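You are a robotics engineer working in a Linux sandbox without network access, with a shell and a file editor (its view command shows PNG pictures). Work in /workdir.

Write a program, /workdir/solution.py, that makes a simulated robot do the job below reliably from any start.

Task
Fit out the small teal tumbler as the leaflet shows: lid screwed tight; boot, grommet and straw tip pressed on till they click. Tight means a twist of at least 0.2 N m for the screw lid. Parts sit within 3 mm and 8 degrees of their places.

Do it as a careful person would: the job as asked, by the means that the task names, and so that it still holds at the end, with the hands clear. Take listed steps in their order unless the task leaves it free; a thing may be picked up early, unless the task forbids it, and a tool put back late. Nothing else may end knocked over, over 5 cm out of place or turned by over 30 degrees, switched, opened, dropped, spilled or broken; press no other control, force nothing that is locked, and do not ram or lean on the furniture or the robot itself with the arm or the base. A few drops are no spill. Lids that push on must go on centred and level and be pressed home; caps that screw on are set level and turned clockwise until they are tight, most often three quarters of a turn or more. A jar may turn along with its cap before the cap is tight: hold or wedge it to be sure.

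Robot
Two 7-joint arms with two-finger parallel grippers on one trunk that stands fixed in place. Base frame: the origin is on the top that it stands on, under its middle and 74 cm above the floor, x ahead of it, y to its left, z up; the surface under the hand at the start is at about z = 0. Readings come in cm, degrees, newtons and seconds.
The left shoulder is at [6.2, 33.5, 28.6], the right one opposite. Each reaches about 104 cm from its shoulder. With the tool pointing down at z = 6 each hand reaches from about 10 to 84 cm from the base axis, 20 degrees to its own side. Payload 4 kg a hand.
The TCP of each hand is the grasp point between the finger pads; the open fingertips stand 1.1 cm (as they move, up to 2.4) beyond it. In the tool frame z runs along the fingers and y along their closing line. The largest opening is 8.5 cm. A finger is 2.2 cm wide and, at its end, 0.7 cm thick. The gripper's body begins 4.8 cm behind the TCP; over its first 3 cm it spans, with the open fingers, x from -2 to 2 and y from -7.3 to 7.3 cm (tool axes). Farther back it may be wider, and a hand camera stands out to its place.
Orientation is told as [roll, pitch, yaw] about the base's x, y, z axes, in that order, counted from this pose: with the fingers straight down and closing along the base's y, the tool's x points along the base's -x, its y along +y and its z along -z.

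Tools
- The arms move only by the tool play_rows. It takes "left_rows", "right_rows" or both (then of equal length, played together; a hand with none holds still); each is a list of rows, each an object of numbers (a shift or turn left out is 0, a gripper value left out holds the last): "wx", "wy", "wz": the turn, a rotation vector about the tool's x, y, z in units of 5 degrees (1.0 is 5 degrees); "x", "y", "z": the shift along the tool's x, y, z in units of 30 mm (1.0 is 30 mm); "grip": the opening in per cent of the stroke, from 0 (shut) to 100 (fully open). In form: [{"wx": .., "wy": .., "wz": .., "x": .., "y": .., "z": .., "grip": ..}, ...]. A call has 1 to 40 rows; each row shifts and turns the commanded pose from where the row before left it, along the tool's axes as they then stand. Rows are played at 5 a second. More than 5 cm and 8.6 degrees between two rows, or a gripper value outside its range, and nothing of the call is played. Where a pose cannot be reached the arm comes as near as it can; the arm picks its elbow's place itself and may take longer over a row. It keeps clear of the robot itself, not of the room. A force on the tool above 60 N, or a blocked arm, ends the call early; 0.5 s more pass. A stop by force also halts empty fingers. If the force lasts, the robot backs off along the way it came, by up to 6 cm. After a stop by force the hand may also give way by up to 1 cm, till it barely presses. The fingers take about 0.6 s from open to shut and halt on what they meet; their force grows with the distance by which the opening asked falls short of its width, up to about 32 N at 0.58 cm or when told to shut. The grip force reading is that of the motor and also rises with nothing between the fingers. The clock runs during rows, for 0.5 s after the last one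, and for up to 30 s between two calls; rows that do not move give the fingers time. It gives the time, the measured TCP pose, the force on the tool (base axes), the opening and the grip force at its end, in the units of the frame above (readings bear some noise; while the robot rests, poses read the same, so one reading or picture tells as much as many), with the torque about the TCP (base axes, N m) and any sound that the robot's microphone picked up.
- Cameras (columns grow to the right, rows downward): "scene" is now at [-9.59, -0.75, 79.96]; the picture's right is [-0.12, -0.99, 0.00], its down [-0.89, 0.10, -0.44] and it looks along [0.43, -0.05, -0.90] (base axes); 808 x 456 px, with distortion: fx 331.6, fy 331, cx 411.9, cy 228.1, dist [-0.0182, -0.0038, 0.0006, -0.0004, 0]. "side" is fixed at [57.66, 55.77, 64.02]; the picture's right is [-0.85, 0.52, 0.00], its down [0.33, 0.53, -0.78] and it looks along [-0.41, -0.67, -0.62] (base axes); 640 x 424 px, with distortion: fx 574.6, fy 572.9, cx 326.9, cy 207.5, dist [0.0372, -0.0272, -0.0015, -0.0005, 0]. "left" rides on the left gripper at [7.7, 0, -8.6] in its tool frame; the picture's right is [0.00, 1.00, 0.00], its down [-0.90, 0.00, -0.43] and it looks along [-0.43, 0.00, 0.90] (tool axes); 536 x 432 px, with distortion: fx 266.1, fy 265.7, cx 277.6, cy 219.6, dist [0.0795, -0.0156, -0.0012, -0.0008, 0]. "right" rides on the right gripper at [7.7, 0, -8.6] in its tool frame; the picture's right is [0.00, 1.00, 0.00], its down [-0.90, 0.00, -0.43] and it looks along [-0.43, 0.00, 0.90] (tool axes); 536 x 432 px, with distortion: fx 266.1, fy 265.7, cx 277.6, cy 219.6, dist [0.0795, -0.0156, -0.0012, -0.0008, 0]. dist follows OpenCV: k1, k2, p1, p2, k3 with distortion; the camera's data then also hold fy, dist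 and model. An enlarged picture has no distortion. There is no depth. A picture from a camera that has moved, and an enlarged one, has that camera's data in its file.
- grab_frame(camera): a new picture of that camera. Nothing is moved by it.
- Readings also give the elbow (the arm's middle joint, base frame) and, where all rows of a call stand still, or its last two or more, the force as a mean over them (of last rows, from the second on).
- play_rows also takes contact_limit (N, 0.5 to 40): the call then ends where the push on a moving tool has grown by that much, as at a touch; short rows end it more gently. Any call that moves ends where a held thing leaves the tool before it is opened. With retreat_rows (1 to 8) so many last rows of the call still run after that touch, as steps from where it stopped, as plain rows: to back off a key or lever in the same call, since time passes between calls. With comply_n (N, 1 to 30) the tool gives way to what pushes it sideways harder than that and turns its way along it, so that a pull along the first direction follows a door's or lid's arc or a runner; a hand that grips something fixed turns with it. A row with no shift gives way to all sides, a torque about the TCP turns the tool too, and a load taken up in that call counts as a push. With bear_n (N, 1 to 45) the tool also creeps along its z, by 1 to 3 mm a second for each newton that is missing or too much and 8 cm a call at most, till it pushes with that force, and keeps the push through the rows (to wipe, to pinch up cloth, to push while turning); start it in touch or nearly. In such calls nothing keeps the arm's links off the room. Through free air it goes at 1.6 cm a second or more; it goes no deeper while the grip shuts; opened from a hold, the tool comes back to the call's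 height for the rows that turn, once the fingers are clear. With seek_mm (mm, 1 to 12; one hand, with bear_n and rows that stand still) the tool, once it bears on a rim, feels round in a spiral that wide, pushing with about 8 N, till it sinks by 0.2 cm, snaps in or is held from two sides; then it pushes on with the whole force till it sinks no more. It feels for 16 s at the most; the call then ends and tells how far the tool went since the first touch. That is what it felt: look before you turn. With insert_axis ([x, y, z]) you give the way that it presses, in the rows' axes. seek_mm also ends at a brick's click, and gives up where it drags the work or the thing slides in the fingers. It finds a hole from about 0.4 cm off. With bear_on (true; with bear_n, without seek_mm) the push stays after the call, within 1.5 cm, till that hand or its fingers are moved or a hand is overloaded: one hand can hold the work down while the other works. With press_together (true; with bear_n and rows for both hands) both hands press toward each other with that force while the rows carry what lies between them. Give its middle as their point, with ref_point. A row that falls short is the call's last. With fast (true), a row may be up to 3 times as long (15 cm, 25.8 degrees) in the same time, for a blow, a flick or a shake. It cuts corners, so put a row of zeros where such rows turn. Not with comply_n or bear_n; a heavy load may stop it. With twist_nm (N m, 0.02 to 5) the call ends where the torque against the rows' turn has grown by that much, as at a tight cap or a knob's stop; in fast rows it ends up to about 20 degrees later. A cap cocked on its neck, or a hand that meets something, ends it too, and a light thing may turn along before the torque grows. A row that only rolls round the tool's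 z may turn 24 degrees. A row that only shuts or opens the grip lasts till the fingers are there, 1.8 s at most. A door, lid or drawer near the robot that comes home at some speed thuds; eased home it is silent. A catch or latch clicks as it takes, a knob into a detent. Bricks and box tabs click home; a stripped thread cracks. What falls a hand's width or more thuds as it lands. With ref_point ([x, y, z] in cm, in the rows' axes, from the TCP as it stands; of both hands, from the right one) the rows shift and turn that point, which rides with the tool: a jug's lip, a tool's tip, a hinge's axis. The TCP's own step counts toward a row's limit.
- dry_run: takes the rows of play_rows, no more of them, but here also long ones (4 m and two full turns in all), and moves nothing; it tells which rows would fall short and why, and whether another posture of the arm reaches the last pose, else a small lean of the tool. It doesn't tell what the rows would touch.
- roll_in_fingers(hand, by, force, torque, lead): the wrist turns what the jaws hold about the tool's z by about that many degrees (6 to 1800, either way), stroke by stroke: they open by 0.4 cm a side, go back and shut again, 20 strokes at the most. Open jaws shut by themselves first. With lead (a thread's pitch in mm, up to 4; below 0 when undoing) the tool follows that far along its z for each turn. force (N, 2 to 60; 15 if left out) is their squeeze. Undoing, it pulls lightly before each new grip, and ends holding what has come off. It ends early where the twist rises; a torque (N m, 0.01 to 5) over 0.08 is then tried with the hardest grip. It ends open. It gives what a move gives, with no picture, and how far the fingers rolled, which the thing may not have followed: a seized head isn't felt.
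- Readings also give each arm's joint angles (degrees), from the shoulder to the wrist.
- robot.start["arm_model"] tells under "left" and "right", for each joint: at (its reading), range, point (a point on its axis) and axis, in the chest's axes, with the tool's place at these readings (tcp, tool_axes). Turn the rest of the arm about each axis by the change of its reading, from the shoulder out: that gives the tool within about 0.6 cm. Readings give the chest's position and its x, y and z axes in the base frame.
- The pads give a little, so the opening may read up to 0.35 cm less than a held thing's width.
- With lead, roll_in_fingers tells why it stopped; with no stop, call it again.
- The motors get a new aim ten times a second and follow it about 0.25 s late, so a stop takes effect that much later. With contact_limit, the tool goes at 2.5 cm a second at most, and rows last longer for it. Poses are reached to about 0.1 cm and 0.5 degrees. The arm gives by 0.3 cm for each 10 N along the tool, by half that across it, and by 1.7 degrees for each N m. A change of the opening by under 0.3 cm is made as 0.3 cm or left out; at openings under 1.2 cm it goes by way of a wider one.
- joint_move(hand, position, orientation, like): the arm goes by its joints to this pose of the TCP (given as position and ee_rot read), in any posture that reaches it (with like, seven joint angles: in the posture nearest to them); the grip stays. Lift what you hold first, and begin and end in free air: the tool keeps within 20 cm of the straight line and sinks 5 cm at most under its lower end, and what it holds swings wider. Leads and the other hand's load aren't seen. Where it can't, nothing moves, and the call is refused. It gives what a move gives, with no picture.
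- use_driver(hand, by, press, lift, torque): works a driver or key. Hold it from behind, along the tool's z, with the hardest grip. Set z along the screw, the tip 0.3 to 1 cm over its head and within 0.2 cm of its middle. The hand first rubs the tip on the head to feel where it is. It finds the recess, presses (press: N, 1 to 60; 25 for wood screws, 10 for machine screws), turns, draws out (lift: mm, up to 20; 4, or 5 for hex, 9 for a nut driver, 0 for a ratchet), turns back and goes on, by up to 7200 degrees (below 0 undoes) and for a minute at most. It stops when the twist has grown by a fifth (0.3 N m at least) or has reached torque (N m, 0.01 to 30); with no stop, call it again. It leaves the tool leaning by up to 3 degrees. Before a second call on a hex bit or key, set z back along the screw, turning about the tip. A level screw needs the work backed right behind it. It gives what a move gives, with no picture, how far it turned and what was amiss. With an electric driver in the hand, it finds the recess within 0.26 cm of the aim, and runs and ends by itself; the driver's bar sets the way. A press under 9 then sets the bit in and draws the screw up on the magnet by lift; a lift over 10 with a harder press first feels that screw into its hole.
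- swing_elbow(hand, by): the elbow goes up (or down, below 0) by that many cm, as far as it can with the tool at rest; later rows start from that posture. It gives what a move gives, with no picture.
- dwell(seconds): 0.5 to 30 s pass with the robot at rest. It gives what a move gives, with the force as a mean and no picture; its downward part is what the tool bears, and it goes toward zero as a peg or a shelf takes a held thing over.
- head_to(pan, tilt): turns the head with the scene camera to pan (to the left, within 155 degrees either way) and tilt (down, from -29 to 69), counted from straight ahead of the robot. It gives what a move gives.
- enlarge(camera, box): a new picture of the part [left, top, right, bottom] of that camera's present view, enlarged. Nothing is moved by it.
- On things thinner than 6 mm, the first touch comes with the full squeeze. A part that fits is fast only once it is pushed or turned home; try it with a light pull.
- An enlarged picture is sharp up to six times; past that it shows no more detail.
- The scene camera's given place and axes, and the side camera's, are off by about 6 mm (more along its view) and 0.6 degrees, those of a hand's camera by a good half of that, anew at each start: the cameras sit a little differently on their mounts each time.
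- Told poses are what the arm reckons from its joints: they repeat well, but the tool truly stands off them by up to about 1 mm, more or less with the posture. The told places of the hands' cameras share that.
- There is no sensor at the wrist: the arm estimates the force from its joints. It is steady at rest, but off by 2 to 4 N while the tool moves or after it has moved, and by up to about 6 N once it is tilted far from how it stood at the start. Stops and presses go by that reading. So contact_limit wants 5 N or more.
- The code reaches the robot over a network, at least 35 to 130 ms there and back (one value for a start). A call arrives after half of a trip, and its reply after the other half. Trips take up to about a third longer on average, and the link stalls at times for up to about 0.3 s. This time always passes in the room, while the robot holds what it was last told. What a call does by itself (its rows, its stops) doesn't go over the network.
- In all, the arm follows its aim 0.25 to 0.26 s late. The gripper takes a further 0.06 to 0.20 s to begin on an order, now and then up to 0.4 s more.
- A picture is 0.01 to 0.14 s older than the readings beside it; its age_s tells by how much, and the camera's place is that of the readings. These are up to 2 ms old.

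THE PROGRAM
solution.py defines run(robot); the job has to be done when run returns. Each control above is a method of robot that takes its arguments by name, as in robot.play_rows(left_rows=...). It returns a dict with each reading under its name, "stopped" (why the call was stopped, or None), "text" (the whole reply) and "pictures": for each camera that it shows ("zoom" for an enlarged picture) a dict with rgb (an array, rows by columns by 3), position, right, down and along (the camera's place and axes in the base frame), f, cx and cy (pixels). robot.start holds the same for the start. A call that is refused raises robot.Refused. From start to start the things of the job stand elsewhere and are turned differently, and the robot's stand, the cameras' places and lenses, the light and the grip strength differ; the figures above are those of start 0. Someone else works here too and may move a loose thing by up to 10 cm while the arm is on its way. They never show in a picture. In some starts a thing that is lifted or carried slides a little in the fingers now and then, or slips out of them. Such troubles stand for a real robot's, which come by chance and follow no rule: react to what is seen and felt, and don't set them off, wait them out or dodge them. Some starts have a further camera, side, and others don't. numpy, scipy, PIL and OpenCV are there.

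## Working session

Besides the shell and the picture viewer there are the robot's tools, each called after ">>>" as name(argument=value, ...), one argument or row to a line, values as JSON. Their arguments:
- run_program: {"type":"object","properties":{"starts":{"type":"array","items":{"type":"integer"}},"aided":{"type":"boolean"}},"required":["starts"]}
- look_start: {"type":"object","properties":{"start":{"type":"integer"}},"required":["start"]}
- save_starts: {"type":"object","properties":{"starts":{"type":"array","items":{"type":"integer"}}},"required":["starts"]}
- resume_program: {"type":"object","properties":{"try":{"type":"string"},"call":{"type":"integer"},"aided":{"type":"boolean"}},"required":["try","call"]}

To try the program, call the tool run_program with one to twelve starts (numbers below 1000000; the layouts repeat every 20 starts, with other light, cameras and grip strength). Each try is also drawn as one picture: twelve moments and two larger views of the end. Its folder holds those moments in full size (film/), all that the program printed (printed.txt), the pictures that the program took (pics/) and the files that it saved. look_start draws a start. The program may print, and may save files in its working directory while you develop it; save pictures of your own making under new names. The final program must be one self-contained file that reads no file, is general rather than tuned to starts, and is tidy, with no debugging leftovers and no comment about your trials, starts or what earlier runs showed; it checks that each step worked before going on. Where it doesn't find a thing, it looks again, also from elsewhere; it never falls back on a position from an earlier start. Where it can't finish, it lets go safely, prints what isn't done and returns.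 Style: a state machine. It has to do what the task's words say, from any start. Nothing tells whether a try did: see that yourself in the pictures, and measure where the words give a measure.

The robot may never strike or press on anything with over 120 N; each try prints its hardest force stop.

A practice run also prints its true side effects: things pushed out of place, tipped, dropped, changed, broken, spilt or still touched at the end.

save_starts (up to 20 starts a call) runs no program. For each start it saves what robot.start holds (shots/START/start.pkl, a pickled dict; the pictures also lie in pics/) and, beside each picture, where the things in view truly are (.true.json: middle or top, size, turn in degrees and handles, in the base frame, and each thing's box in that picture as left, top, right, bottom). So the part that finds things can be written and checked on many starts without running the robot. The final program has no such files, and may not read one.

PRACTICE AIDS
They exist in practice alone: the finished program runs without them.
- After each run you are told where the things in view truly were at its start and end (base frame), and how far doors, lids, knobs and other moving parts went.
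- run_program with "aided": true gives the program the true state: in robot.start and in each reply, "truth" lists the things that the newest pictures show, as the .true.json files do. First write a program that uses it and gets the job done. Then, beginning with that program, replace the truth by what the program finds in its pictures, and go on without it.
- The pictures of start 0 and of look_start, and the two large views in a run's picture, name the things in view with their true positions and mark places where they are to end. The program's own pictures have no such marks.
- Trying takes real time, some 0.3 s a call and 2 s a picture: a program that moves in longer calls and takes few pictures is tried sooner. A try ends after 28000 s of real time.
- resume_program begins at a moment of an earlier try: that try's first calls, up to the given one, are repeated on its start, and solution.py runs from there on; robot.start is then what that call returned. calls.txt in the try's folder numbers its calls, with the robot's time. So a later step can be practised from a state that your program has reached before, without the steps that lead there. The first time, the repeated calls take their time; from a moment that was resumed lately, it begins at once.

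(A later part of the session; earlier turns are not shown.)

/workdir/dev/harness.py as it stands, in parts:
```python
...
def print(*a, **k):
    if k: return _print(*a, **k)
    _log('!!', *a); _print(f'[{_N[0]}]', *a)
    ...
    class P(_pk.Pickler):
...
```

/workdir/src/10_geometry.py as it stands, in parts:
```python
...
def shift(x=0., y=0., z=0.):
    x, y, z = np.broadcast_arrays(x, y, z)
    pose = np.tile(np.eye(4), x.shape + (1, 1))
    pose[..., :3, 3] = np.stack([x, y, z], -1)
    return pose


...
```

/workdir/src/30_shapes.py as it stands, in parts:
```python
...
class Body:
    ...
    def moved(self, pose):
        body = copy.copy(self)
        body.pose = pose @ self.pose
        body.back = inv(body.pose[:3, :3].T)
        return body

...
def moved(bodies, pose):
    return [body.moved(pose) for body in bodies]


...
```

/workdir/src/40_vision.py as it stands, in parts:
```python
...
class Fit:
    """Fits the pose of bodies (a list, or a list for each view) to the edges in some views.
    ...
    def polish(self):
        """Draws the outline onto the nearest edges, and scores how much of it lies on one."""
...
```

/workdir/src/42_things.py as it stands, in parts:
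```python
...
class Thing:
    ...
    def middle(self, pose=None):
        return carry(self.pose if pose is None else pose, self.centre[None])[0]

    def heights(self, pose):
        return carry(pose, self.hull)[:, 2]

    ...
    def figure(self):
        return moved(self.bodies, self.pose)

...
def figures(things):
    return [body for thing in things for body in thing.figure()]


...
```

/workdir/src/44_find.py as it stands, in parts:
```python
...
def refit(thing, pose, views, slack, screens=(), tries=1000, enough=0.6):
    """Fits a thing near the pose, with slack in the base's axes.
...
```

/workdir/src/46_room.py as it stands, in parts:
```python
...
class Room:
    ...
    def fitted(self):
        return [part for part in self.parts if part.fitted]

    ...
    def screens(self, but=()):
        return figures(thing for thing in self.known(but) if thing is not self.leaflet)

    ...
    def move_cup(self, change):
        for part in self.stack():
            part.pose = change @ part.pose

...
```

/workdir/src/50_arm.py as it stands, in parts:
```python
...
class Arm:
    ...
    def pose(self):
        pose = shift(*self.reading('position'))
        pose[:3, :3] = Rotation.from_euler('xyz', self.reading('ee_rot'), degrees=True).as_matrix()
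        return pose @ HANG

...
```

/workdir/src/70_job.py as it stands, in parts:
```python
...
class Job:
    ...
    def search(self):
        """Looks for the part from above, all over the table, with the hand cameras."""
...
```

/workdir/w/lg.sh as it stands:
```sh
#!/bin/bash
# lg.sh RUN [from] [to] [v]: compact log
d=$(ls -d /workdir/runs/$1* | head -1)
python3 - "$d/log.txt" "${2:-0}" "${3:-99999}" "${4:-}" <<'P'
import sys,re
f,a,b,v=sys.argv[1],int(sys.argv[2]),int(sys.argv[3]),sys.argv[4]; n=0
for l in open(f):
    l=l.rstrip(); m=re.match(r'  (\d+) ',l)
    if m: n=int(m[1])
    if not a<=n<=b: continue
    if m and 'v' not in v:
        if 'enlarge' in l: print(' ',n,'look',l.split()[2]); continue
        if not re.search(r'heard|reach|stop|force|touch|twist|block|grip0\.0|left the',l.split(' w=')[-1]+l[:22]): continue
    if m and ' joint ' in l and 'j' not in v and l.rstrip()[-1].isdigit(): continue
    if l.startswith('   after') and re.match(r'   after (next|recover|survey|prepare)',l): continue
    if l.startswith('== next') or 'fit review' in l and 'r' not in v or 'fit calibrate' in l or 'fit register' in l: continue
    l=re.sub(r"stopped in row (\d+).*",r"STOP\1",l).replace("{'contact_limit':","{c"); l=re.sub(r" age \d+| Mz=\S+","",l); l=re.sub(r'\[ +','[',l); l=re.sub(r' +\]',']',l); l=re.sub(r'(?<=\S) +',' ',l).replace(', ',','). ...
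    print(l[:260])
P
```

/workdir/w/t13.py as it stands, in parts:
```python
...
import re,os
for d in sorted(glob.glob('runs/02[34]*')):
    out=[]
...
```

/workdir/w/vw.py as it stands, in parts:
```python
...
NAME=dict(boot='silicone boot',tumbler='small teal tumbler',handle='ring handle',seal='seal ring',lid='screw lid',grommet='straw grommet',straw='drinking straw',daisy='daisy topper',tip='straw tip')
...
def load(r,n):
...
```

View /workdir/w/m.png

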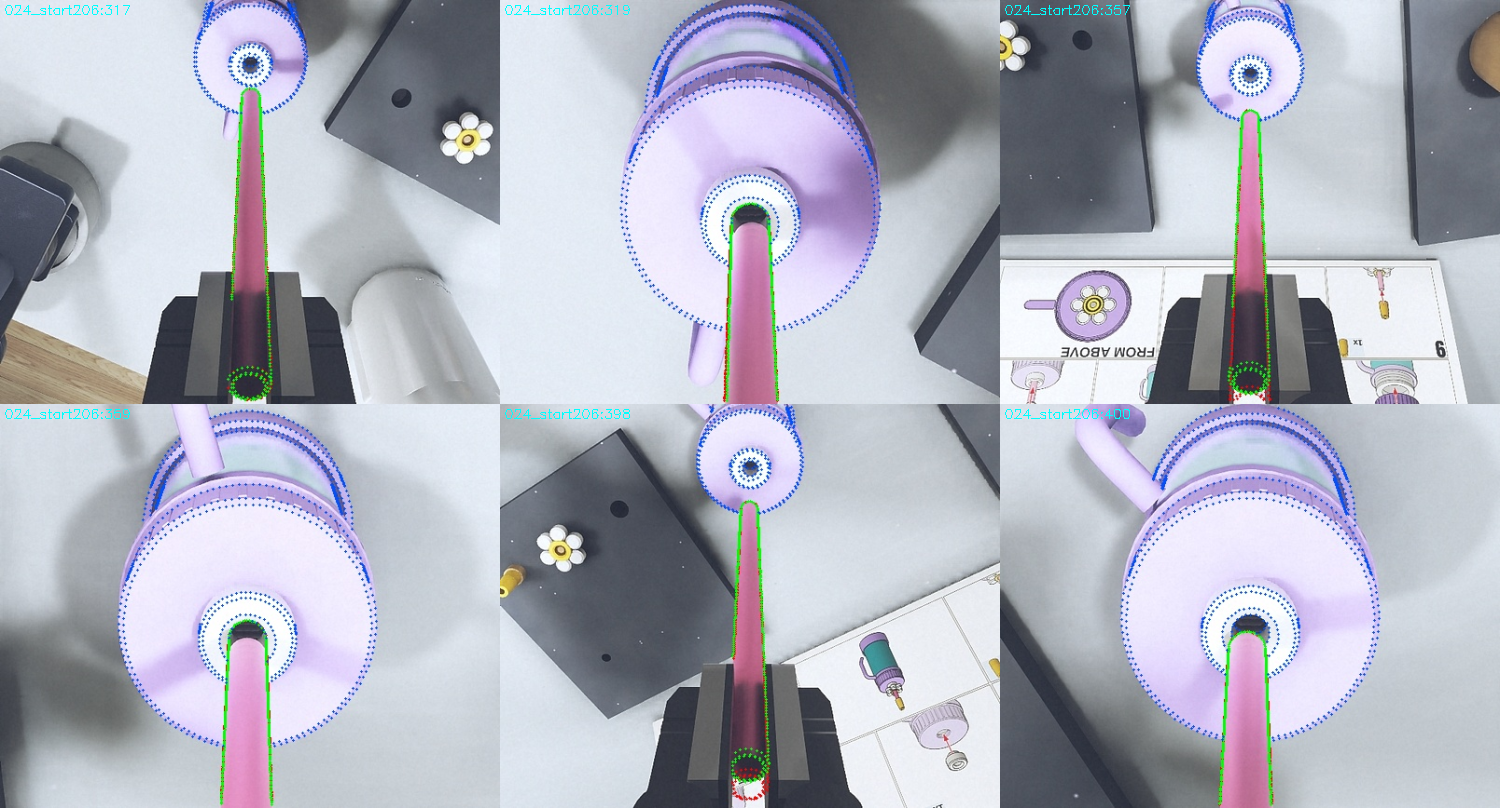

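```bash
cd /workdir; for r in 024_start212 024_start213; do echo == $r; grep -nE "left the tool|^!!|held " runs/$r*/log.txt | sed -E 's/ +/ /g' | cut -c1-200 | head -34; done; cat w/t11.py
```

```text
== 024_start212
135: held tumbler at [24.62 -0.6 13.16] err [ 0.02 -0.1 0.26] tilt 0.7/0 age 0 | top boot at [24.59 -0.73 1.27] err [-0.01 -0.03 -0.03] tilt 0.0/0 age 0
141: held tumbler at [24.41 -0.74 10.1 ] err [-0.09 -0.14 0.3 ] tilt 0.2/0 age 0 | top boot at [24.6 -0.69 1.27] err [-0. 0.01 -0.03] tilt 0.0/0 age 0
203: held handle at [23.97 -1.81 14.97] err [-0.03 0.09 0.17] tilt 0.4/0 age 0 | top tumbler at [24.67 -0.67 6.75] err [-0.03 0.03 -0.05] tilt 0.0/0 age 0
209: held handle at [23.98 -1.87 11.65] err [-0.02 0.13 0.05] tilt 0.4/0 age 0 | top tumbler at [24.69 -0.66 6.75] err [-0.01 0.04 -0.05] tilt 0.0/0 age 0
270: held seal at [24.78 -0.76 17.97] err [-0.02 0.04 -0.03] tilt 0.6/0 age 0 | top handle at [24.01 -1.76 8.51] err [-0.09 0.24 0.11] tilt 0.0/0 age 0
271: 140 r n3 t=238.1 p=[26.02, 0.81, 17.0] r=[-0.2, -0.1, -45.1] F=[-0.6, 0.8, 0.7] Mz=0.12 w=0.0 T[25.1, -0.3, 13.3]/18 T[24.8, -0.7, 6.8]/0 stopped in row 3 (right hand): the held thing left the to
273:!! seal: it slipped out of the fingers
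315:!! seal: it sits askew
329:!! seal: it sits askew
341:!! seal: it slipped out of the fingers
415: held lid at [24.45 -1.03 18.83] err [-0.05 -0.03 0.03] tilt 0.6/0 age 0 | top seal at [24.69 -0.66 12.93] err [-6.01 -2.66 12.53] tilt 0.0/180 age 0
421: held lid at [24.67 -0.62 15.49] err [-0.03 -0.02 0.09] tilt 0.4/0 age 0 | top seal at [24.74 -0.66 12.93] err [-5.96 -2.66 12.53] tilt 0.0/180 age 0
452:!! lid: it does not go in
492: held lid at [24.53 -1.06 19.28] err [-0.07 0.04 0.08] tilt 3.6/4 age 0 | top seal at [24.48 -0.92 12.93] err [-6.22 -2.92 12.53] tilt 0.0/180 age 0
498: held lid at [24.4 -0.92 15.52] err [-0.1 -0.02 0.12] tilt 0.1/0 age 0 | top seal at [24.51 -1.14 12.93] err [-6.19 -3.14 12.53] tilt 0.0/180 age 0
640: 356 r joint t=662.5 p=[31.99, -6.76, 11.91] r=[17.0, 14.0, 91.1] F=[-2.2, 0.2, 0.6] Mz=0.05 w=0.0 T[26.9, -10.9, 2.6]/179 T[24.6, -1.0, 6.8]/0 stopped (right hand): the held thing left the tool; 
642:!! grommet: the right arm was stopped: stopped (right hand): the held thing left the tool; the commanded pose is now the measured one
692:!! grommet: it has moved
787: held grommet at [24.58 -1.05 18.75] err [ 0.18 -0.05 -0.25] tilt 2.1/1 age 0 | top lid at [24.57 -0.97 12.85] err [-0.03 0.03 0.05] tilt 0.0/0 age 0
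793: held grommet at [24.61 -0.96 15.75] err [ 0.21 -0.06 -0.35] tilt 1.0/1 age 0 | top lid at [24.61 -0.98 12.85] err [0.01 0.02 0.05] tilt 0.0/0 age 0
851: held straw at [24.42 -1.08 28.12] err [0.02 0.02 0.02] tilt 0.4/0 age 0 | top grommet at [24.37 -0.92 13.96] err [-0.13 0.08 -0.04] tilt 0.0/0 age 0
857: held straw at [24.5 -1.03 24.84] err [ 0.1 -0.03 -0.06] tilt 1.0/0 age 0 | top grommet at [24.42 -0.91 13.96] err [-0.08 0.09 -0.04] tilt 0.0/0 age 0
923: held daisy at [24.4 -0.88 24.05] err [ 0. 0.02 -0.05] tilt 1.5/2 age 0 | top straw at [24.42 -0.99 10.1 ] err [-0.08 -0.09 -0. ] tilt 0.3/0 age 0
930: held daisy at [24.48 -0.94 20.7 ] err [-0.02 0.06 0. ] tilt 1.6/2 age 0 | top straw at [24.52 -0.94 10.1 ] err [ 0.02 -0.04 -0. ] tilt 0.5/0 age 0
989: held tip at [24.45 -0.94 24.82] err [-0.05 0.06 0.02] tilt 0.1/0 age 0 | top daisy at [24.48 -0.95 15.25] err [-0.02 0.15 -0.05] tilt 0.0/0 age 0
996: held tip at [24.47 -0.95 21.52] err [-0.03 0.05 0.02] tilt 0.2/0 age 0 | top daisy at [24.48 -0.95 15.25] err [-0.02 0.15 -0.05] tilt 0.0/0 age 0
1065:!! The tumbler is fitted out.
== 024_start213
138: held tumbler at [22.91 -0.6 13.14] err [-0.09 0.1 0.34] tilt 0.4/1 age 0 | top boot at [22.87 -0.52 1.27] err [-0.13 -0.02 -0.03] tilt 0.0/0 age 0
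144: held tumbler at [22.87 -0.64 10.05] err [-0.03 0.06 0.25] tilt 0.3/1 age 0 | top boot at [22.9 -0.56 1.27] err [-0.1 -0.06 -0.03] tilt 0.0/0 age 0
203: held handle at [22.21 -1.6 14.99] err [0.21 0.2 0.19] tilt 1.6/1 age 0 | top tumbler at [22.98 -0.5 6.75] err [-0.02 0.1 -0.05] tilt 0.0/0 age 0
209: held handle at [22.27 -1.7 11.68] err [0.17 0.2 0.18] tilt 0.4/1 age 0 | top tumbler at [22.81 -0.62 6.75] err [-0.19 -0.02 -0.05] tilt 0.0/0 age 0
271: 146 r joint t=242.0 p=[25.61, 1.36, 20.41] r=[-1.2, 0.5, -94.9] F=[0.2, 0.3, -0.5] Mz=-0.09 w=0.0 T[22.5, -17.2, 3.3]/154 T[22.9, -0.6, 6.8]/0 stopped (right hand): the held thing left the tool; 
273:!! seal: the right arm was stopped: stopped (right hand): the held thing left the tool; the commanded pose is now the measured one
363: 193 l joint t=335.0 p=[24.2, 1.04, 20.85] r=[0.7, 0.1, -30.3] F=[-0.1, 0.3, 0.1] Mz=-0.21 w=0.0 T[22.4, -1.2, 13.4]/26 T[22.9, -0.6, 6.8]/0 stopped (left hand): the held thing left the tool; the 
365:!! seal: the left arm was stopped: stopped (left hand): the held thing left the tool; the commanded pose is now the measured one
405:!! seal: it sits askew
416:!! seal: it is not seen in its place
514:!! seal: it is nowhere to be seen
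615:!! seal: it is nowhere to be seen
728:!! seal: it is nowhere to be seen
839:!! seal: it is nowhere to be seen
948:!! seal: it is nowhere to be seen
1065:!! seal: it is nowhere to be seen
1177:!! seal: it is nowhere to be seen
1294:!! seal: it is nowhere to be seen
1377:!! seal: the left arm finds no free way
1391:!! Not done: seal, lid, grommet, straw, daisy, tip
exec(open('w/vw.py').read())
import re,time
from multiprocessing import Pool
def one(a):
    r,n,part=a
    v,room,D=load(r,n); t=D['truth']; h=room.named['handle']; p=room.named[part]
    if t['ring handle']['n']<n-3: return None
    room.placed=p
    res=[]
    for with_handle in (1,0):
        parts=[q for q in room.fitted() if with_handle or q is not h]
        cup=room.cup(parts)
        axes=shift(*cup.pose[:2,3],min(cup.heights(cup.pose).max(),14.))
        scr=p.figure()+figures(room.fitted()[6:])+([] if with_handle else h.figure())
        f=Fit(cup.bodies,cup.pose,[v],axes,(.4,.4,.01,.03,.03,6*with_handle+.01),scr).search().polish()
        ref=t['screw lid']['centre'] if 'lid' in D['fitted'] else t['small teal tumbler']['centre']
        res.append((cup.pose[:2,3]+f.step[:2]-ref[:2],f.score))
    room.move_cup(shift(*f.step[:2]))
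    t0=time.time(); pose=aim_bow(h,h.pose,v,room.screens([h]))
    e=None if pose is None else round(float(wrap(azimuth(pose[:3,0])-t['ring handle']['yaw'])),1)
    rel=wrap(azimuth(v.eye-h.pose[:3,3])-t['ring handle']['yaw'])
    return f"{r[-3:]}:{n} {part:8s} with {res[0][0]} {res[0][1]:.2f} without {res[1][0]} {res[1][1]:.2f} bow {e} rel {rel:.0f} {time.time()-t0:.1f}",res
jobs=[]
for d in sorted(glob.glob('runs/023*')):
    L=open(d+'/log.txt').read()
    for m in re.finditer(r'== check (\w+) \[\d+\].*?\n  (\d+) enlarge',L,re.S):
        if m[1] not in('tumbler','handle'): jobs.append((os.path.basename(d),int(m[2]),m[1]))
with Pool(8) as P: R=[x for x in P.map(one,jobs) if x]
for x in R: print(x[0])
for k in (0,1): print(np.sqrt(np.mean([np.sum(x[1][k][0]**2) for x in R])))
```

```bash
cd /workdir; sed -n '262,345p;421,452p' runs/024_start212*/log.txt | grep -vE "joint t=|fit review|== next|after next" | sed -E 's/ +/ /g; s/\[ /[/g; s/, /,/g; s/ Mz=\S+//; s/ age [0-9]+//' | cut -c1-190
```

```text
== line_up seal [135]
 138 r n2 t=236.8 p=[26.18,0.67,20.35] r=[0.0,0.0,-45.1] F=[-3.0,2.2,-1.0] w=1.05 T[24.8,-0.8,18.0]/0 T[24.8,-0.7,6.8]/0 
 139 enlarge right [148,178,323,320]
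 fit <genexpr> score 0.86 shown 0.64 step [-0.07 -0.03 0. ] [-0.17 0.63 -0.48]
 fit <genexpr> score 0.86 shown 0.64 step [-0.08 -0.03 0.04] [0.03 0.39 -0.56]
 fit see_cup score 0.63 shown 0.38 step [0. 0.14 0. ] [-0. 0. 0.]
 held seal at [24.78 -0.76 17.97] err [-0.02 0.04 -0.03] tilt 0.6/0 | top handle at [24.01 -1.76 8.51] err [-0.09 0.24 0.11] tilt 0.0/0 age 0
 140 r n3 t=238.1 p=[26.02,0.81,17.0] r=[-0.2,-0.1,-45.1] F=[-0.6,0.8,0.7] w=0.0 T[25.1,-0.3,13.3]/18 T[24.8,-0.7,6.8]/0 stopped in row 3 (right hand): the held thing left the tool; the comm
 after line_up cpu 0.3: seal at [24.62 -0.63 14.63] err [-0.48 -0.33 1.33] tilt 0.6/18
!! seal: it slipped out of the fingers
== recover seal [140]
 141 l grip8.5 t=239.1 p=[33.99,44.93,46.99] r=[0.0,0.0,180.0] F=[0.8,0.0,-2.5] w=8.5 T[25.1,-0.3,13.3]/18 T[24.8,-0.7,6.8]/0 
 142 r grip3.0 t=240.3 p=[26.01,0.81,17.0] r=[0.0,0.0,-45.1] F=[1.2,0.3,0.6] w=3.01 T[25.1,-0.3,13.3]/18 T[24.8,-0.7,6.8]/0 
 143 r n7 t=242.3 p=[26.02,0.81,19.57] r=[0.0,0.0,-45.1] F=[-1.7,-1.0,-2.0] w=3.01 T[25.1,-0.3,13.3]/18 T[24.8,-0.7,6.8]/0 {'contact_limit': 12.0} 
 after recover cpu 0.0: seal at [24.7 -0.58 12.93] err [-0.4 -0.28 -0.38] tilt 0.0/18
== survey seal [143]
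 147 head_to 
 148 grab_frame scene 
 149 enlarge scene [147,0,675,297]
 fit register score 0.71 shown 1.00 step [1.84 -2.24 1.75] [-1.05 -0.81 0.94]
 150 enlarge scene [221,168,446,295]
 151 enlarge scene [376,168,602,295]
 look_for 0.81 lid at [35.77 -20.13 2.87] err [0.57 -0.33 0.07] tilt 0.1/0
 look_for 0.46 grommet at [31.36 -9.83 0.73] err [0.26 -0.03 -0.17] tilt 3.2/51
 look_for 0.87 straw at [29.4 -25.29 8.99] err [0.2 -0.19 -0.11] tilt 0.7/0
 look_for 0.76 daisy at [21.47 -16.42 3.19] err [0.17 -0.22 -0.01] tilt 0.0/0
 look_for 0.88 tip at [18.99 -21.33 3.91] err [0.19 -0.23 0.01] tilt 3.6/0
 fit settled:tip score 0.82 shown 1.00 step [0.06 -0.07 0. ] [-0. -0. -0.]
 fit settled:tip score 0.84 shown 1.00 step [0.05 -0.07 0. ] [-0. -0. -0.]
 fit settled:straw score 0.85 shown 0.90 step [0.07 -0.03 0. ] [-0. 0. -0.]
 fit settled:lid score 0.81 shown 1.00 step [0. -0. 0.] [-0. -0. 0.]
 fit settled:daisy score 0.78 shown 1.00 step [-0. 0. 0.] [-0. -0. 0.18]
 fit settled:daisy score 0.78 shown 1.00 step [-0. -0. 0.] [-0. -0. 0.12]
 look_for 0.72 grommet at [31.47 -9.97 0.93] err [0.37 -0.17 0.03] tilt 50.8/51
 fit settled:grommet score 0.69 shown 1.00 step [-0.01 -0. -0. ] [-0.19 0.14 -0.1 ]
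 fit settled:grommet score 0.74 shown 1.00 step [-0. 0. -0.] [-0.01 -0.05 0.06]
 after survey cpu 15.7: seal at [25.02 -0.77 12.93] err [-0.08 -0.47 -0.38] tilt 0.0/18
== check seal [151]
 155 r grip8.5 t=275.4 p=[24.98,-0.76,21.33] r=[0.1,0.1,-119.8] F=[0.2,-0.2,0.5] w=8.5 T[25.1,-0.3,13.3]/18 T[24.8,-0.7,6.8]/0 
 156 enlarge right [191,129,369,273]
 fit see_cup score 0.81 shown 0.55 step [-0.23 0.15 -0. ] [-0.01 0. -0. ]
 fit <genexpr>:seal score 0.49 shown 1.00 step [0.04 0. -0.33] [-0.27 -0.04 0.46]
 fit <genexpr>:seal score 0.90 shown 1.00 step [0.36 0.29 0.34] [12.04 -13.9 0.03]
!! seal: it sits askew
 after check cpu 0.6: seal at [24.79 -0.63 12.93] err [-0.31 -0.33 -0.38] tilt 0.0/18
== check seal [156]
 163 l grip8.5 t=291.3 p=[24.77,-0.59,21.35] r=[-0.2,0.1,60.2] F=[-0.6,-0.6,-0.4] w=8.5 T[25.1,-0.3,13.3]/18 T[24.8,-0.7,6.8]/0 
 164 enlarge left [191,129,369,273]
 fit see_cup score 0.80 shown 0.50 step [-0.07 -0.09 -0. ] [0.02 -0. -0. ]
 fit <genexpr>:seal score 0.37 shown 0.83 step [0. -0.04 -0.5 ] [0.26 -0.15 -0.28]
 fit <genexpr>:seal score 0.92 shown 1.00 step [0.36 0.36 0.46] [11.32 -13.54 -0.03]
!! seal: it sits askew
 after check cpu 0.7: seal at [25.08 -0.35 13.38] err [-0.02 -0.05 0.08] tilt 17.7/18
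== pick seal [164]
 165 l grip2.5 t=293.2 p=[24.77,-0.58,21.33] r=[-0.2,0.1,60.2] F=[-0.5,-0.6,-0.4] w=2.48 T[25.1,-0.3,13.3]/18 T[24.8,-0.7,6.8]/0 
 167 enlarge left [153,172,331,316]
 fit pick:seal score 0.94 shown 0.74 step [-0.02 -0.02 -0. ] [0.29 -0.36 -0. ]
 168 l n2 t=296.9 p=[22.18,-0.71,17.15] r=[-10.9,-14.6,77.6] F=[-2.5,1.1,-3.0] w=2.48 T[25.1,-0.3,13.3]/18 T[24.8,-0.7,6.8]/0 
 169 l n5 t=298.6 p=[22.6,-0.34,15.3] r=[-10.8,-14.7,77.6] F=[0.1,-0.2,-2.0] w=2.48 T[25.1,-0.3,13.3]/18 T[24.8,-0.7,6.8]/0 {'contact_limit': 7} 
 170 l grip0.0 t=304.2 p=[22.57,-0.39,15.41] r=[-10.8,-14.6,77.1] F=[-0.1,-0.2,1.6] w=1.29 T[25.1,-0.4,13.5]/21 T[25.0,-0.7,6.8]/1 
 171 l n9 t=306.6 p=[22.49,-0.37,18.91] r=[-10.8,-14.6,77.1] F=[-1.6,-1.7,-2.0] w=0.0 T[30.7,2.0,0.4]/180 T[24.5,-1.0,6.8]/0 {'contact_limit': 15} 
 after pick cpu 0.3: seal at [24.95 -0.43 16.99] err [-5.75 -2.43 16.59] tilt 18.0/180
!! seal: it slipped out of the fingers
== recover seal [171]
 172 l grip3.0 t=307.8 p=[22.49,-0.37,18.9] r=[-10.8,-14.6,77.1] F=[-1.6,-1.8,-1.9] w=3.01 T[30.7,2.0,0.4]/180 T[24.5,-1.0,6.8]/0 
 173 r grip8.5 t=308.6 p=[34.01,-45.0,47.01] r=[0.0,-0.1,-180.0] F=[-2.4,3.6,0.0] w=8.5 T[30.7,2.0,0.4]/180 T[24.5,-1.0,6.8]/0 
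 after recover cpu 0.0: seal at [24.72 -0.72 12.93] err [-5.98 -2.72 12.53] tilt 0.0/180
 held lid at [24.67 -0.62 15.49] err [-0.03 -0.02 0.09] tilt 0.4/0 | top seal at [24.74 -0.66 12.93] err [-5.96 -2.66 12.53] tilt 0.0/180 age 0
 after line_up cpu 0.4: lid at [24.67 -0.62 15.49] err [-0.03 -0.02 0.09] tilt 0.4/0
== insert lid [203]
 204 l n2 t=371.4 p=[24.85,-0.61,16.67] r=[0.2,0.0,-120.1] F=[-1.1,-0.1,-2.6] w=5.88 T[24.8,-0.6,15.1]/0 T[24.5,-1.0,6.8]/0 
 205 l n2 t=372.5 p=[24.78,-0.63,16.44] r=[0.2,0.0,-120.1] F=[-1.7,0.4,-1.3] w=5.88 T[24.8,-0.7,14.9]/0 T[24.5,-1.0,6.8]/0 
 206 l n2 t=373.5 p=[24.79,-0.64,16.21] r=[0.2,0.0,-120.1] F=[-1.8,-0.1,-2.7] w=5.88 T[24.8,-0.6,14.7]/0 T[24.5,-1.0,6.8]/0 
 207 l n3 t=374.7 p=[24.75,-0.66,15.58] r=[0.1,0.0,-120.2] F=[0.8,-0.2,0.9] w=5.88 T[24.7,-0.7,14.0]/0 T[24.5,-1.0,6.8]/0 {'contact_limit': 6.0} 
 208 l n10 t=375.9 p=[24.72,-0.71,15.55] r=[0.0,-0.2,-120.2] F=[-1.2,-0.6,-0.5] w=5.88 T[24.7,-0.7,14.0]/1 T[24.5,-1.0,6.8]/0 {'contact_limit': 6.0} stopped in row 3 (left hand): the force o
 209 l n2 t=376.9 p=[24.87,-0.53,16.72] r=[-0.2,0.3,-120.2] F=[0.9,-1.1,-2.3] w=5.88 T[24.9,-0.5,15.2]/0 T[24.5,-1.0,6.8]/0 
 210 l n2 t=377.9 p=[24.92,-0.49,16.41] r=[-0.2,0.3,-120.2] F=[0.5,-1.4,-2.2] w=5.88 T[24.9,-0.5,14.9]/0 T[24.5,-1.0,6.8]/0 
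 211 l n2 t=378.9 p=[24.92,-0.5,16.17] r=[-0.2,0.3,-120.2] F=[-0.4,-1.1,-1.2] w=5.88 T[24.9,-0.5,14.6]/0 T[24.5,-1.0,6.8]/0 
 212 l n3 t=380.2 p=[24.86,-0.56,15.57] r=[-0.2,0.2,-120.2] F=[-0.9,-0.5,0.2] w=5.88 T[24.8,-0.6,14.0]/1 T[24.5,-1.0,6.8]/0 {'contact_limit': 6.0} 
 213 l n10 t=381.5 p=[24.83,-0.59,15.54] r=[-0.2,0.0,-120.3] F=[-1.6,0.1,-2.2] w=5.88 T[24.8,-0.6,14.0]/2 T[24.5,-1.0,6.8]/0 {'contact_limit': 6.0} stopped in row 3 (left hand): the force on
 214 l n2 t=382.6 p=[24.71,-0.69,16.71] r=[0.2,0.3,-119.8] F=[0.0,-1.0,-1.1] w=5.88 T[24.7,-0.7,15.2]/1 T[24.5,-1.0,6.8]/0 
 215 l n2 t=383.6 p=[24.71,-0.83,16.46] r=[0.2,0.3,-119.8] F=[0.3,-0.5,-0.2] w=5.88 T[24.7,-0.8,14.9]/1 T[24.5,-1.0,6.8]/0 
 216 l n2 t=384.6 p=[24.76,-0.79,16.18] r=[0.2,0.3,-119.8] F=[1.0,-0.2,-2.8] w=5.88 T[24.8,-0.8,14.6]/1 T[24.5,-1.0,6.8]/0 
 217 l n3 t=386.0 p=[24.76,-0.74,15.57] r=[0.2,0.2,-119.8] F=[0.7,0.6,-0.1] w=5.88 T[24.8,-0.7,14.0]/2 T[24.5,-1.0,6.8]/0 {'contact_limit': 6.0} stopped in row 3 (left hand): the force on th
 218 l n2 t=387.0 p=[24.76,-0.75,15.56] r=[0.1,0.1,-119.8] F=[0.3,0.9,1.5] w=5.88 T[24.8,-0.8,14.0]/2 T[24.5,-1.0,6.8]/0 {'contact_limit': 6.0} 
 219 l n10 t=388.3 p=[24.75,-0.78,15.46] r=[-0.1,-0.2,-120.3] F=[-0.2,0.4,-3.0] w=5.88 T[24.7,-0.8,13.9]/3 T[24.5,-1.0,6.8]/0 {'contact_limit': 6.0} stopped in row 3 (left hand): the force o
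 220 l n2 t=389.3 p=[24.93,-0.68,16.72] r=[0.1,0.5,-119.8] F=[-1.5,1.2,-2.1] w=5.88 T[24.9,-0.7,15.2]/2 T[24.5,-1.0,6.8]/0 
 221 l n2 t=390.3 p=[24.91,-0.68,16.45] r=[0.1,0.5,-119.8] F=[-1.0,1.8,-1.1] w=5.88 T[24.9,-0.7,14.9]/2 T[24.5,-1.0,6.8]/0 
 222 l n2 t=391.3 p=[24.93,-0.75,16.19] r=[0.1,0.5,-119.8] F=[-0.2,1.4,-1.7] w=5.88 T[24.9,-0.8,14.7]/2 T[24.5,-1.0,6.8]/0 
 223 l n3 t=392.6 p=[24.93,-0.77,15.59] r=[0.1,0.5,-119.8] F=[-0.2,-0.4,-1.7] w=5.88 T[24.9,-0.8,14.0]/2 T[24.5,-1.0,6.8]/0 {'contact_limit': 6.0} stopped in row 3 (left hand): the force on 
 224 l n2 t=393.7 p=[24.94,-0.76,15.57] r=[-0.2,-0.2,-119.8] F=[-0.4,1.2,0.2] w=5.88 T[24.9,-0.8,14.0]/3 T[24.5,-1.0,6.8]/0 {'contact_limit': 6.0} 
 225 l n10 t=394.8 p=[24.91,-0.79,15.54] r=[-0.2,-0.2,-119.8] F=[-1.3,0.3,-0.1] w=5.88 T[24.9,-0.8,14.0]/3 T[24.5,-1.0,6.8]/0 {'contact_limit': 6.0} stopped in row 3 (left hand): the force o
 226 l n2 t=395.8 p=[24.66,-0.59,16.68] r=[0.3,0.1,-120.3] F=[-1.3,-1.4,-2.2] w=5.88 T[24.7,-0.6,15.1]/2 T[24.5,-1.0,6.8]/0 
 227 l n2 t=396.8 p=[24.67,-0.59,16.45] r=[0.3,0.1,-120.3] F=[-0.3,0.2,-2.7] w=5.88 T[24.7,-0.6,14.9]/2 T[24.5,-1.0,6.8]/0 
 228 l n2 t=397.8 p=[24.65,-0.56,16.17] r=[0.3,0.1,-120.3] F=[0.5,1.1,-1.9] w=5.88 T[24.6,-0.6,14.6]/2 T[24.5,-1.0,6.8]/0 
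 229 l n3 t=399.0 p=[24.67,-0.56,15.5] r=[0.4,0.0,-120.3] F=[-0.1,-0.1,-0.9] w=5.88 T[24.7,-0.6,14.0]/2 T[24.5,-1.0,6.8]/0 {'contact_limit': 6.0} 
 230 l n10 t=400.3 p=[24.66,-0.6,15.45] r=[0.4,-0.2,-120.3] F=[0.0,-0.9,-0.5] w=5.88 T[24.6,-0.6,13.9]/3 T[24.5,-1.0,6.8]/0 {'contact_limit': 6.0} stopped in row 3 (left hand): the force on 
 after insert cpu 0.1: lid at [24.6 -0.61 13.98] err [0. -0.01 0.08] tilt 0.6/3
!! lid: it does not go in
```

```bash
cd /workdir; cat > w/t12.py <<'E'
exec(open('w/vw.py').read())
import re,time,collections
from multiprocessing import Pool
ORDER=list(NAME)
def one(a):
    r,n,part=a
    v,room,D=load(r,n); t=D['truth']; p=room.named[part]; out=[]
    if p.pose is None: return out
    room.placed=p
    cup=room.cup([q for q in room.fitted()[:6] if q.period is None])
    axes=shift(*cup.pose[:2,3],min(cup.heights(cup.pose).max(),14.))
    f=Fit(cup.bodies,cup.pose,[v],axes,(.4,.4,.01,.03,.03,0),p.figure()+figures(q for q in room.fitted() if q.period or q.name in('straw',))).search().polish()
    room.move_cup(shift(*f.step[:2]))
    there=norm(np.subtract(t[NAME[part]]['centre'],p.middle()))<1
    def m(q): return [refit(q,q.pose,[v],s,room.screens([q]),2000,0.25) for s in ((.03,.03,.3,.5,.5,10.),(.4,.4,.4,8.,8.,10.))]
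    out.append((part,there,[(round(f.merit,2)) for f in m(p)],r[-3:],n))
    k=ORDER.index(part)+1
    if k<9 and there:
        q=room.named[ORDER[k]]; p.fitted=True; q.pose=shift(*room.named['boot'].pose[:3,3])@shift(z=q.seat)
        out.append((q.name,False,[(round(f.merit,2)) for f in m(q)],r[-3:],n))
    return out
jobs=[]
for d in sorted(glob.glob('runs/02[34]*')):
    L=open(d+'/log.txt').read()
    for m in re.finditer(r'== check (\w+) \[\d+\].*?\n  (\d+) enlarge',L,re.S): jobs.append((os.path.basename(d),int(m[2]),m[1]))
with Pool(2) as P: R=[y for x in P.map(one,jobs) for y in x]
for part in ORDER[1:]:
    for there in (True,False):
        X=[x for x in R if x[0]==part and x[1]==there]
        if not X: continue
        X.sort(key=lambda x:max(x[2]),reverse=not there)
        print(part,there,len(X),'median',np.median([max(x[2]) for x in X]),' '.join(f'{x[2][0]:.2f}/{x[2][1]:.2f}@{x[3]}:{x[4]}' for x in X[:4]))
E
time python3 w/t12.py
```

```text
tumbler True 17 median 0.46 0.36/0.38@108:85 0.43/0.40@116:87 0.44/0.42@206:86 0.44/0.45@207:91
handle True 16 median 0.72 0.46/0.46@214:132 0.65/0.64@108:126 0.65/0.67@104:140 0.69/0.69@116:120
handle False 17 median 0.13 0.12/0.22@214:85 0.18/0.11@209:85 0.16/0.18@217:84 0.14/0.15@104:106
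seal True 18 median 0.79 0.33/0.36@213:213 0.67/0.67@115:200 0.71/0.72@116:150 0.28/0.73@212:164
seal False 17 median 0.34 0.33/0.39@206:122 0.39/0.32@212:188 0.37/0.31@212:119 0.36/0.35@207:129
lid True 30 median 0.78 0.66/0.66@206:258 0.66/0.67@105:240 0.68/0.71@104:268 0.73/0.72@108:196
lid False 18 median 0.33 0.09/0.42@212:156 0.28/0.39@206:158 0.18/0.38@210:157 0.18/0.37@213:213
grommet True 16 median 0.745 0.59/0.60@218:291 0.66/0.66@210:283 0.69/0.70@111:314 0.71/0.71@207:305
grommet False 30 median 0.165 0.11/0.22@212:262 0.06/0.21@108:254 0.11/0.20@115:227 0.05/0.20@115:286
straw True 18 median 0.7 0.48/0.52@104:342 0.52/0.54@207:335 0.54/0.55@108:356 0.48/0.64@108:376
straw False 16 median 0.06 0.09/0.11@115:381 0.05/0.11@212:448 0.05/0.11@218:291 0.10/0.03@210:283
daisy True 18 median 0.67 0.55/0.54@108:457 0.60/0.61@115:446 0.63/0.61@202:456 0.63/0.63@209:385
daisy False 18 median 0.11499999999999999 0.11/0.19@206:412 0.08/0.16@105:302 0.07/0.15@210:312 0.07/0.14@108:376
tip True 38 median 0.875 0.13/0.57@108:608 0.53/0.59@108:588 0.62/0.61@108:629 0.69/0.71@104:430
tip False 18 median 0.20500000000000002 0.02/0.30@116:350 0.03/0.29@218:370 0.04/0.28@115:446 0.04/0.28@212:519
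real	0m47.522s
user	1m32.001s
sys	0m1.740s
```

```bash
cd /workdir; cat > w/t13.py <<'E'
import glob,re,collections,sys
R=collections.defaultdict(list)
for d in sorted(glob.glob('runs/'+sys.argv[1]+'*')):
    st=None;k=0
    for l in open(d+'/log.txt'):
        m=re.match(r'== (\w+) (\w+)',l)
        if m: st=m.groups();k=0
        m=re.match(r'  (\d+) enlarge',l)
        if m: k+=1;n=m[1]
        m=re.match(r' +fit (see_cup|see_lean|onto_lid\S*|pick\S*) score (\S+) shown (\S+)',l)
        if m: R[st[0],st[1],k,m[1][:8]].append((float(m[2]),float(m[3]),d[-3:]+':'+n))
for key,v in R.items():
    v.sort()
    if v[0][0]<0.6: print(*key,len(v),'med',v[len(v)//2][:2],*[f'{a}/{b}@{c}' for a,b,c in v[:4]])
E
python3 w/t13.py '02[34]'; w/lg.sh 024_start202 300 420 | grep -A9 "== line_up straw" | cut -c1-170 | head -12
```

```text
pick tumbler 1 pick:tum 16 med (0.67, 1.0) 0.57/1.0@104:60 0.58/1.0@105:38 0.6/1.0@115:59 0.62/1.0@111:41
line_up handle 1 see_cup 16 med (0.71, 0.88) 0.49/0.53@213:103 0.52/0.59@116:103 0.53/0.54@207:106 0.56/0.53@104:123
line_up handle 2 see_cup 16 med (0.73, 0.43) 0.47/0.41@116:105 0.52/0.36@213:105 0.64/0.35@207:108 0.65/0.75@214:111
check handle 1 see_cup 16 med (0.67, 0.87) 0.56/0.83@108:126 0.62/0.78@212:119 0.63/0.77@207:129 0.63/0.8@218:119
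line_up seal 1 see_cup 15 med (0.61, 0.5) 0.49/0.5@202:139 0.55/0.62@116:136 0.56/0.49@104:156 0.56/0.67@108:141
line_up seal 2 see_cup 14 med (0.61, 0.37) 0.47/0.37@104:158 0.51/0.52@108:143 0.53/0.54@116:138 0.55/0.26@210:145
check seal 1 see_cup 19 med (0.81, 0.55) 0.58/0.67@108:155 0.65/0.72@116:150 0.71/0.67@111:148 0.73/0.6@104:169
pick lid 1 pick:lid 17 med (0.84, 1.0) 0.05/1.0@217:159 0.07/1.0@209:161 0.77/1.0@105:160 0.81/1.0@116:157
line_up lid 1 see_cup 16 med (0.73, 0.35) 0.57/0.37@212:201 0.58/0.39@212:246 0.67/0.48@108:173 0.69/0.34@104:187
line_up lid 2 see_cup 16 med (0.68, 0.29) 0.56/0.29@212:248 0.57/0.21@104:189 0.58/0.19@207:180 0.61/0.13@210:173
check lid 1 see_cup 30 med (0.89, 0.38) 0.55/0.44@108:254 0.68/0.39@104:268 0.68/0.51@108:196 0.71/0.52@105:180
pick grommet 1 pick:gro 24 med (0.81, 0.98) 0.04/1.0@115:294 0.13/0.98@212:376 0.27/0.95@217:363 0.37/0.77@217:431
line_up grommet 1 see_cup 14 med (0.74, 0.46) 0.58/0.47@115:345 0.64/0.63@104:290 0.68/0.3@108:292 0.69/0.41@105:257
line_up grommet 2 see_cup 14 med (0.71, 0.32) 0.54/0.5@104:292 0.58/0.3@116:267 0.61/0.43@115:347 0.66/0.42@210:265
pick straw 1 pick:str 15 med (0.83, 0.9) 0.4/0.91@202:306 0.73/0.9@202:324 0.73/0.91@108:335 0.81/0.9@212:456
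line_up straw 1 see_cup 17 med (0.69, 0.58) 0.56/0.72@108:343 0.59/0.69@202:371 0.6/0.63@206:317 0.62/0.62@218:307
check straw 1 see_lean 18 med (0.73, 0.37) 0.51/0.37@108:376 0.55/0.37@104:342 0.59/0.37@207:335 0.6/0.36@108:418
line_up daisy 1 see_lean 16 med (0.72, 0.37) 0.53/0.37@108:500 0.63/0.37@209:370 0.66/0.37@104:362 0.68/0.37@218:350
line_up daisy 2 see_lean 16 med (0.85, 0.15) 0.54/0.13@104:364 0.69/0.13@108:502 0.73/0.14@108:471 0.75/0.13@210:352
line_up tip 1 see_cup 16 med (0.69, 0.28) 0.34/0.1@202:484 0.43/0.22@209:406 0.43/0.33@115:462 0.59/0.32@210:398
line_up tip 1 see_lean 14 med (0.72, 0.32) 0.59/0.32@104:391 0.62/0.32@105:351 0.62/0.32@108:550 0.65/0.31@209:420
line_up tip 2 see_cup 14 med (0.71, 0.12) 0.42/0.25@115:464 0.63/0.34@104:393 0.64/0.14@111:398 0.66/0.07@202:498
straighten tip 1 see_cup 24 med (0.76, 0.6) 0.56/0.61@115:525 0.57/0.73@115:504 0.63/0.69@115:484 0.66/0.6@111:440
straighten tip 2 see_cup 24 med (0.71, 0.74) 0.56/0.54@115:511 0.56/0.69@115:491 0.57/0.6@115:532 0.57/0.74@111:447
== line_up straw [328]
  331 look right
     fit <genexpr> score 0.69 shown 0.89 step [0.01 -0.11 -0.] [0.08 0.09 0.]
     fit <genexpr> score 0.59 shown 0.90 step [0.5 -0.09 -0.55] [0.04 -1.12 -0.05]
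     fit see_cup score 0.67 shown 0.62 step [-0.48 0.42 -0.] [-0. 0. -0.]
     held straw at [27.13 -13.95 28.12] err [-0.27 0.05 0.02] tilt 0.2/0 | top grommet at [26.73 -13.5 13.96] err [-0.37 0.1 -0.04] tilt 0.0/0
  333 look right
     fit <genexpr> score 0.77 shown 0.45 step [0.07 0.05 0.] [-0.07 1.16 0.03]
     fit <genexpr> score 0.91 shown 0.43 step [-1.07 -0.05 1.22] [-0.41 4.16 -0.15]
     fit see_cup score 0.80 shown 0.82 step [0.02 -0. 0.] [-0.02 0.09 -0.]
--
== line_up straw [367]
```

```bash
cd /workdir; cat > w/t14.py <<'E'
exec(open('w/vw.py').read())
import re,time,collections
from multiprocessing import Pool
def one(a):
    r,n,part=a
    v,room,D=load(r,n); p=room.named[part]; out=[]
    scr=[b for T,o,h in D['tools'].values() if h is not None for b in moved(p.bodies,T@h)]
    rp=[q for q in room.fitted()[:6] if q.period is None]
    rng=np.random.default_rng(n)
    for d in (0,1.8,3,6):
        a=rng.uniform(0,7); ch=shift(d*np.cos(a),d*np.sin(a)); room.move_cup(ch)
        cup=room.cup(rp); axes=shift(*cup.pose[:2,3],min(cup.heights(cup.pose).max(),14.))
        f=Fit(cup.bodies,cup.pose,[v],axes,(.6,.6,.01,.03,.03,0),scr+figures(q for q in room.fitted() if q not in rp)).search().polish()
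        out.append((part,d,round(f.score,2),round(f.shown,2))); room.move_cup(inv(ch))
    return out
jobs=[]
for d in sorted(glob.glob('runs/02[34]*')):
    L=open(d+'/log.txt').read()
    for m in re.finditer(r'== line_up (\w+) \[\d+\](?:(?!==).)*?\n  (\d+) enlarge',L,re.S):
        if m[1]!='boot': jobs.append((os.path.basename(d),int(m[2]),m[1]))
with Pool(2) as P: R=[y for x in P.map(one,jobs) for y in x]
for part in list(NAME)[1:]:
    print(part,end=': ')
    for d in (0,1.8,3,6):
        X=sorted([x[2:] for x in R if x[:2]==(part,d)],reverse=d>0)
        print(d,'med',X[len(X)//2][0],[f'{a}/{b}' for a,b in X[:2]],end=' | ')
    print()
E
time python3 w/t14.py
```

```text
tumbler: 0 med 0.8 ['0.74/0.43', '0.74/0.53'] | 1.8 med 0.66 ['0.85/0.55', '0.82/0.53'] | 3 med 0.03 ['0.59/0.08', '0.45/0.15'] | 6 med 0.01 ['0.74/0.05', '0.46/0.15'] | 
handle: 0 med 0.7 ['0.48/0.53', '0.54/0.54'] | 1.8 med 0.51 ['0.75/0.9', '0.74/0.91'] | 3 med 0.12 ['0.24/0.81', '0.23/0.83'] | 6 med 0.15 ['0.29/0.18', '0.25/0.89'] | 
seal: 0 med 0.61 ['0.48/0.42', '0.5/0.51'] | 1.8 med 0.32 ['0.6/0.64', '0.55/0.61'] | 3 med 0.07 ['0.33/0.54', '0.32/0.57'] | 6 med 0.18 ['0.3/0.57', '0.27/0.18'] | 
lid: 0 med 0.77 ['0.57/0.37', '0.57/0.37'] | 1.8 med 0.31 ['0.75/0.54', '0.66/0.37'] | 3 med 0.12 ['0.25/0.43', '0.24/0.45'] | 6 med 0.11 ['0.62/0.1', '0.41/0.41'] | 
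grommet: 0 med 0.75 ['0.64/0.44', '0.69/0.42'] | 1.8 med 0.21 ['0.81/0.65', '0.75/0.55'] | 3 med 0.09 ['0.17/0.74', '0.15/0.33'] | 6 med 0.16 ['0.26/0.06', '0.24/0.12'] | 
straw: 0 med 0.7 ['0.5/0.7', '0.55/0.45'] | 1.8 med 0.67 ['0.76/0.67', '0.75/0.76'] | 3 med 0.13 ['0.21/0.89', '0.19/0.84'] | 6 med 0.12 ['0.35/0.05', '0.27/0.2'] | 
daisy: 0 med 0.71 ['0.54/0.3', '0.61/0.36'] | 1.8 med 0.6 ['0.69/0.29', '0.68/0.37'] | 3 med 0.09 ['0.18/0.09', '0.16/0.65'] | 6 med 0.13 ['0.23/0.02', '0.17/0.55'] | 
tip: 0 med 0.72 ['0.34/0.1', '0.43/0.22'] | 1.8 med 0.19 ['0.58/0.17', '0.56/0.37'] | 3 med 0.13 ['0.35/0.06', '0.3/0.14'] | 6 med 0.12 ['0.27/0.1', '0.26/0.09'] | 
real	0m34.246s
user	1m6.110s
sys	0m1.336s
```

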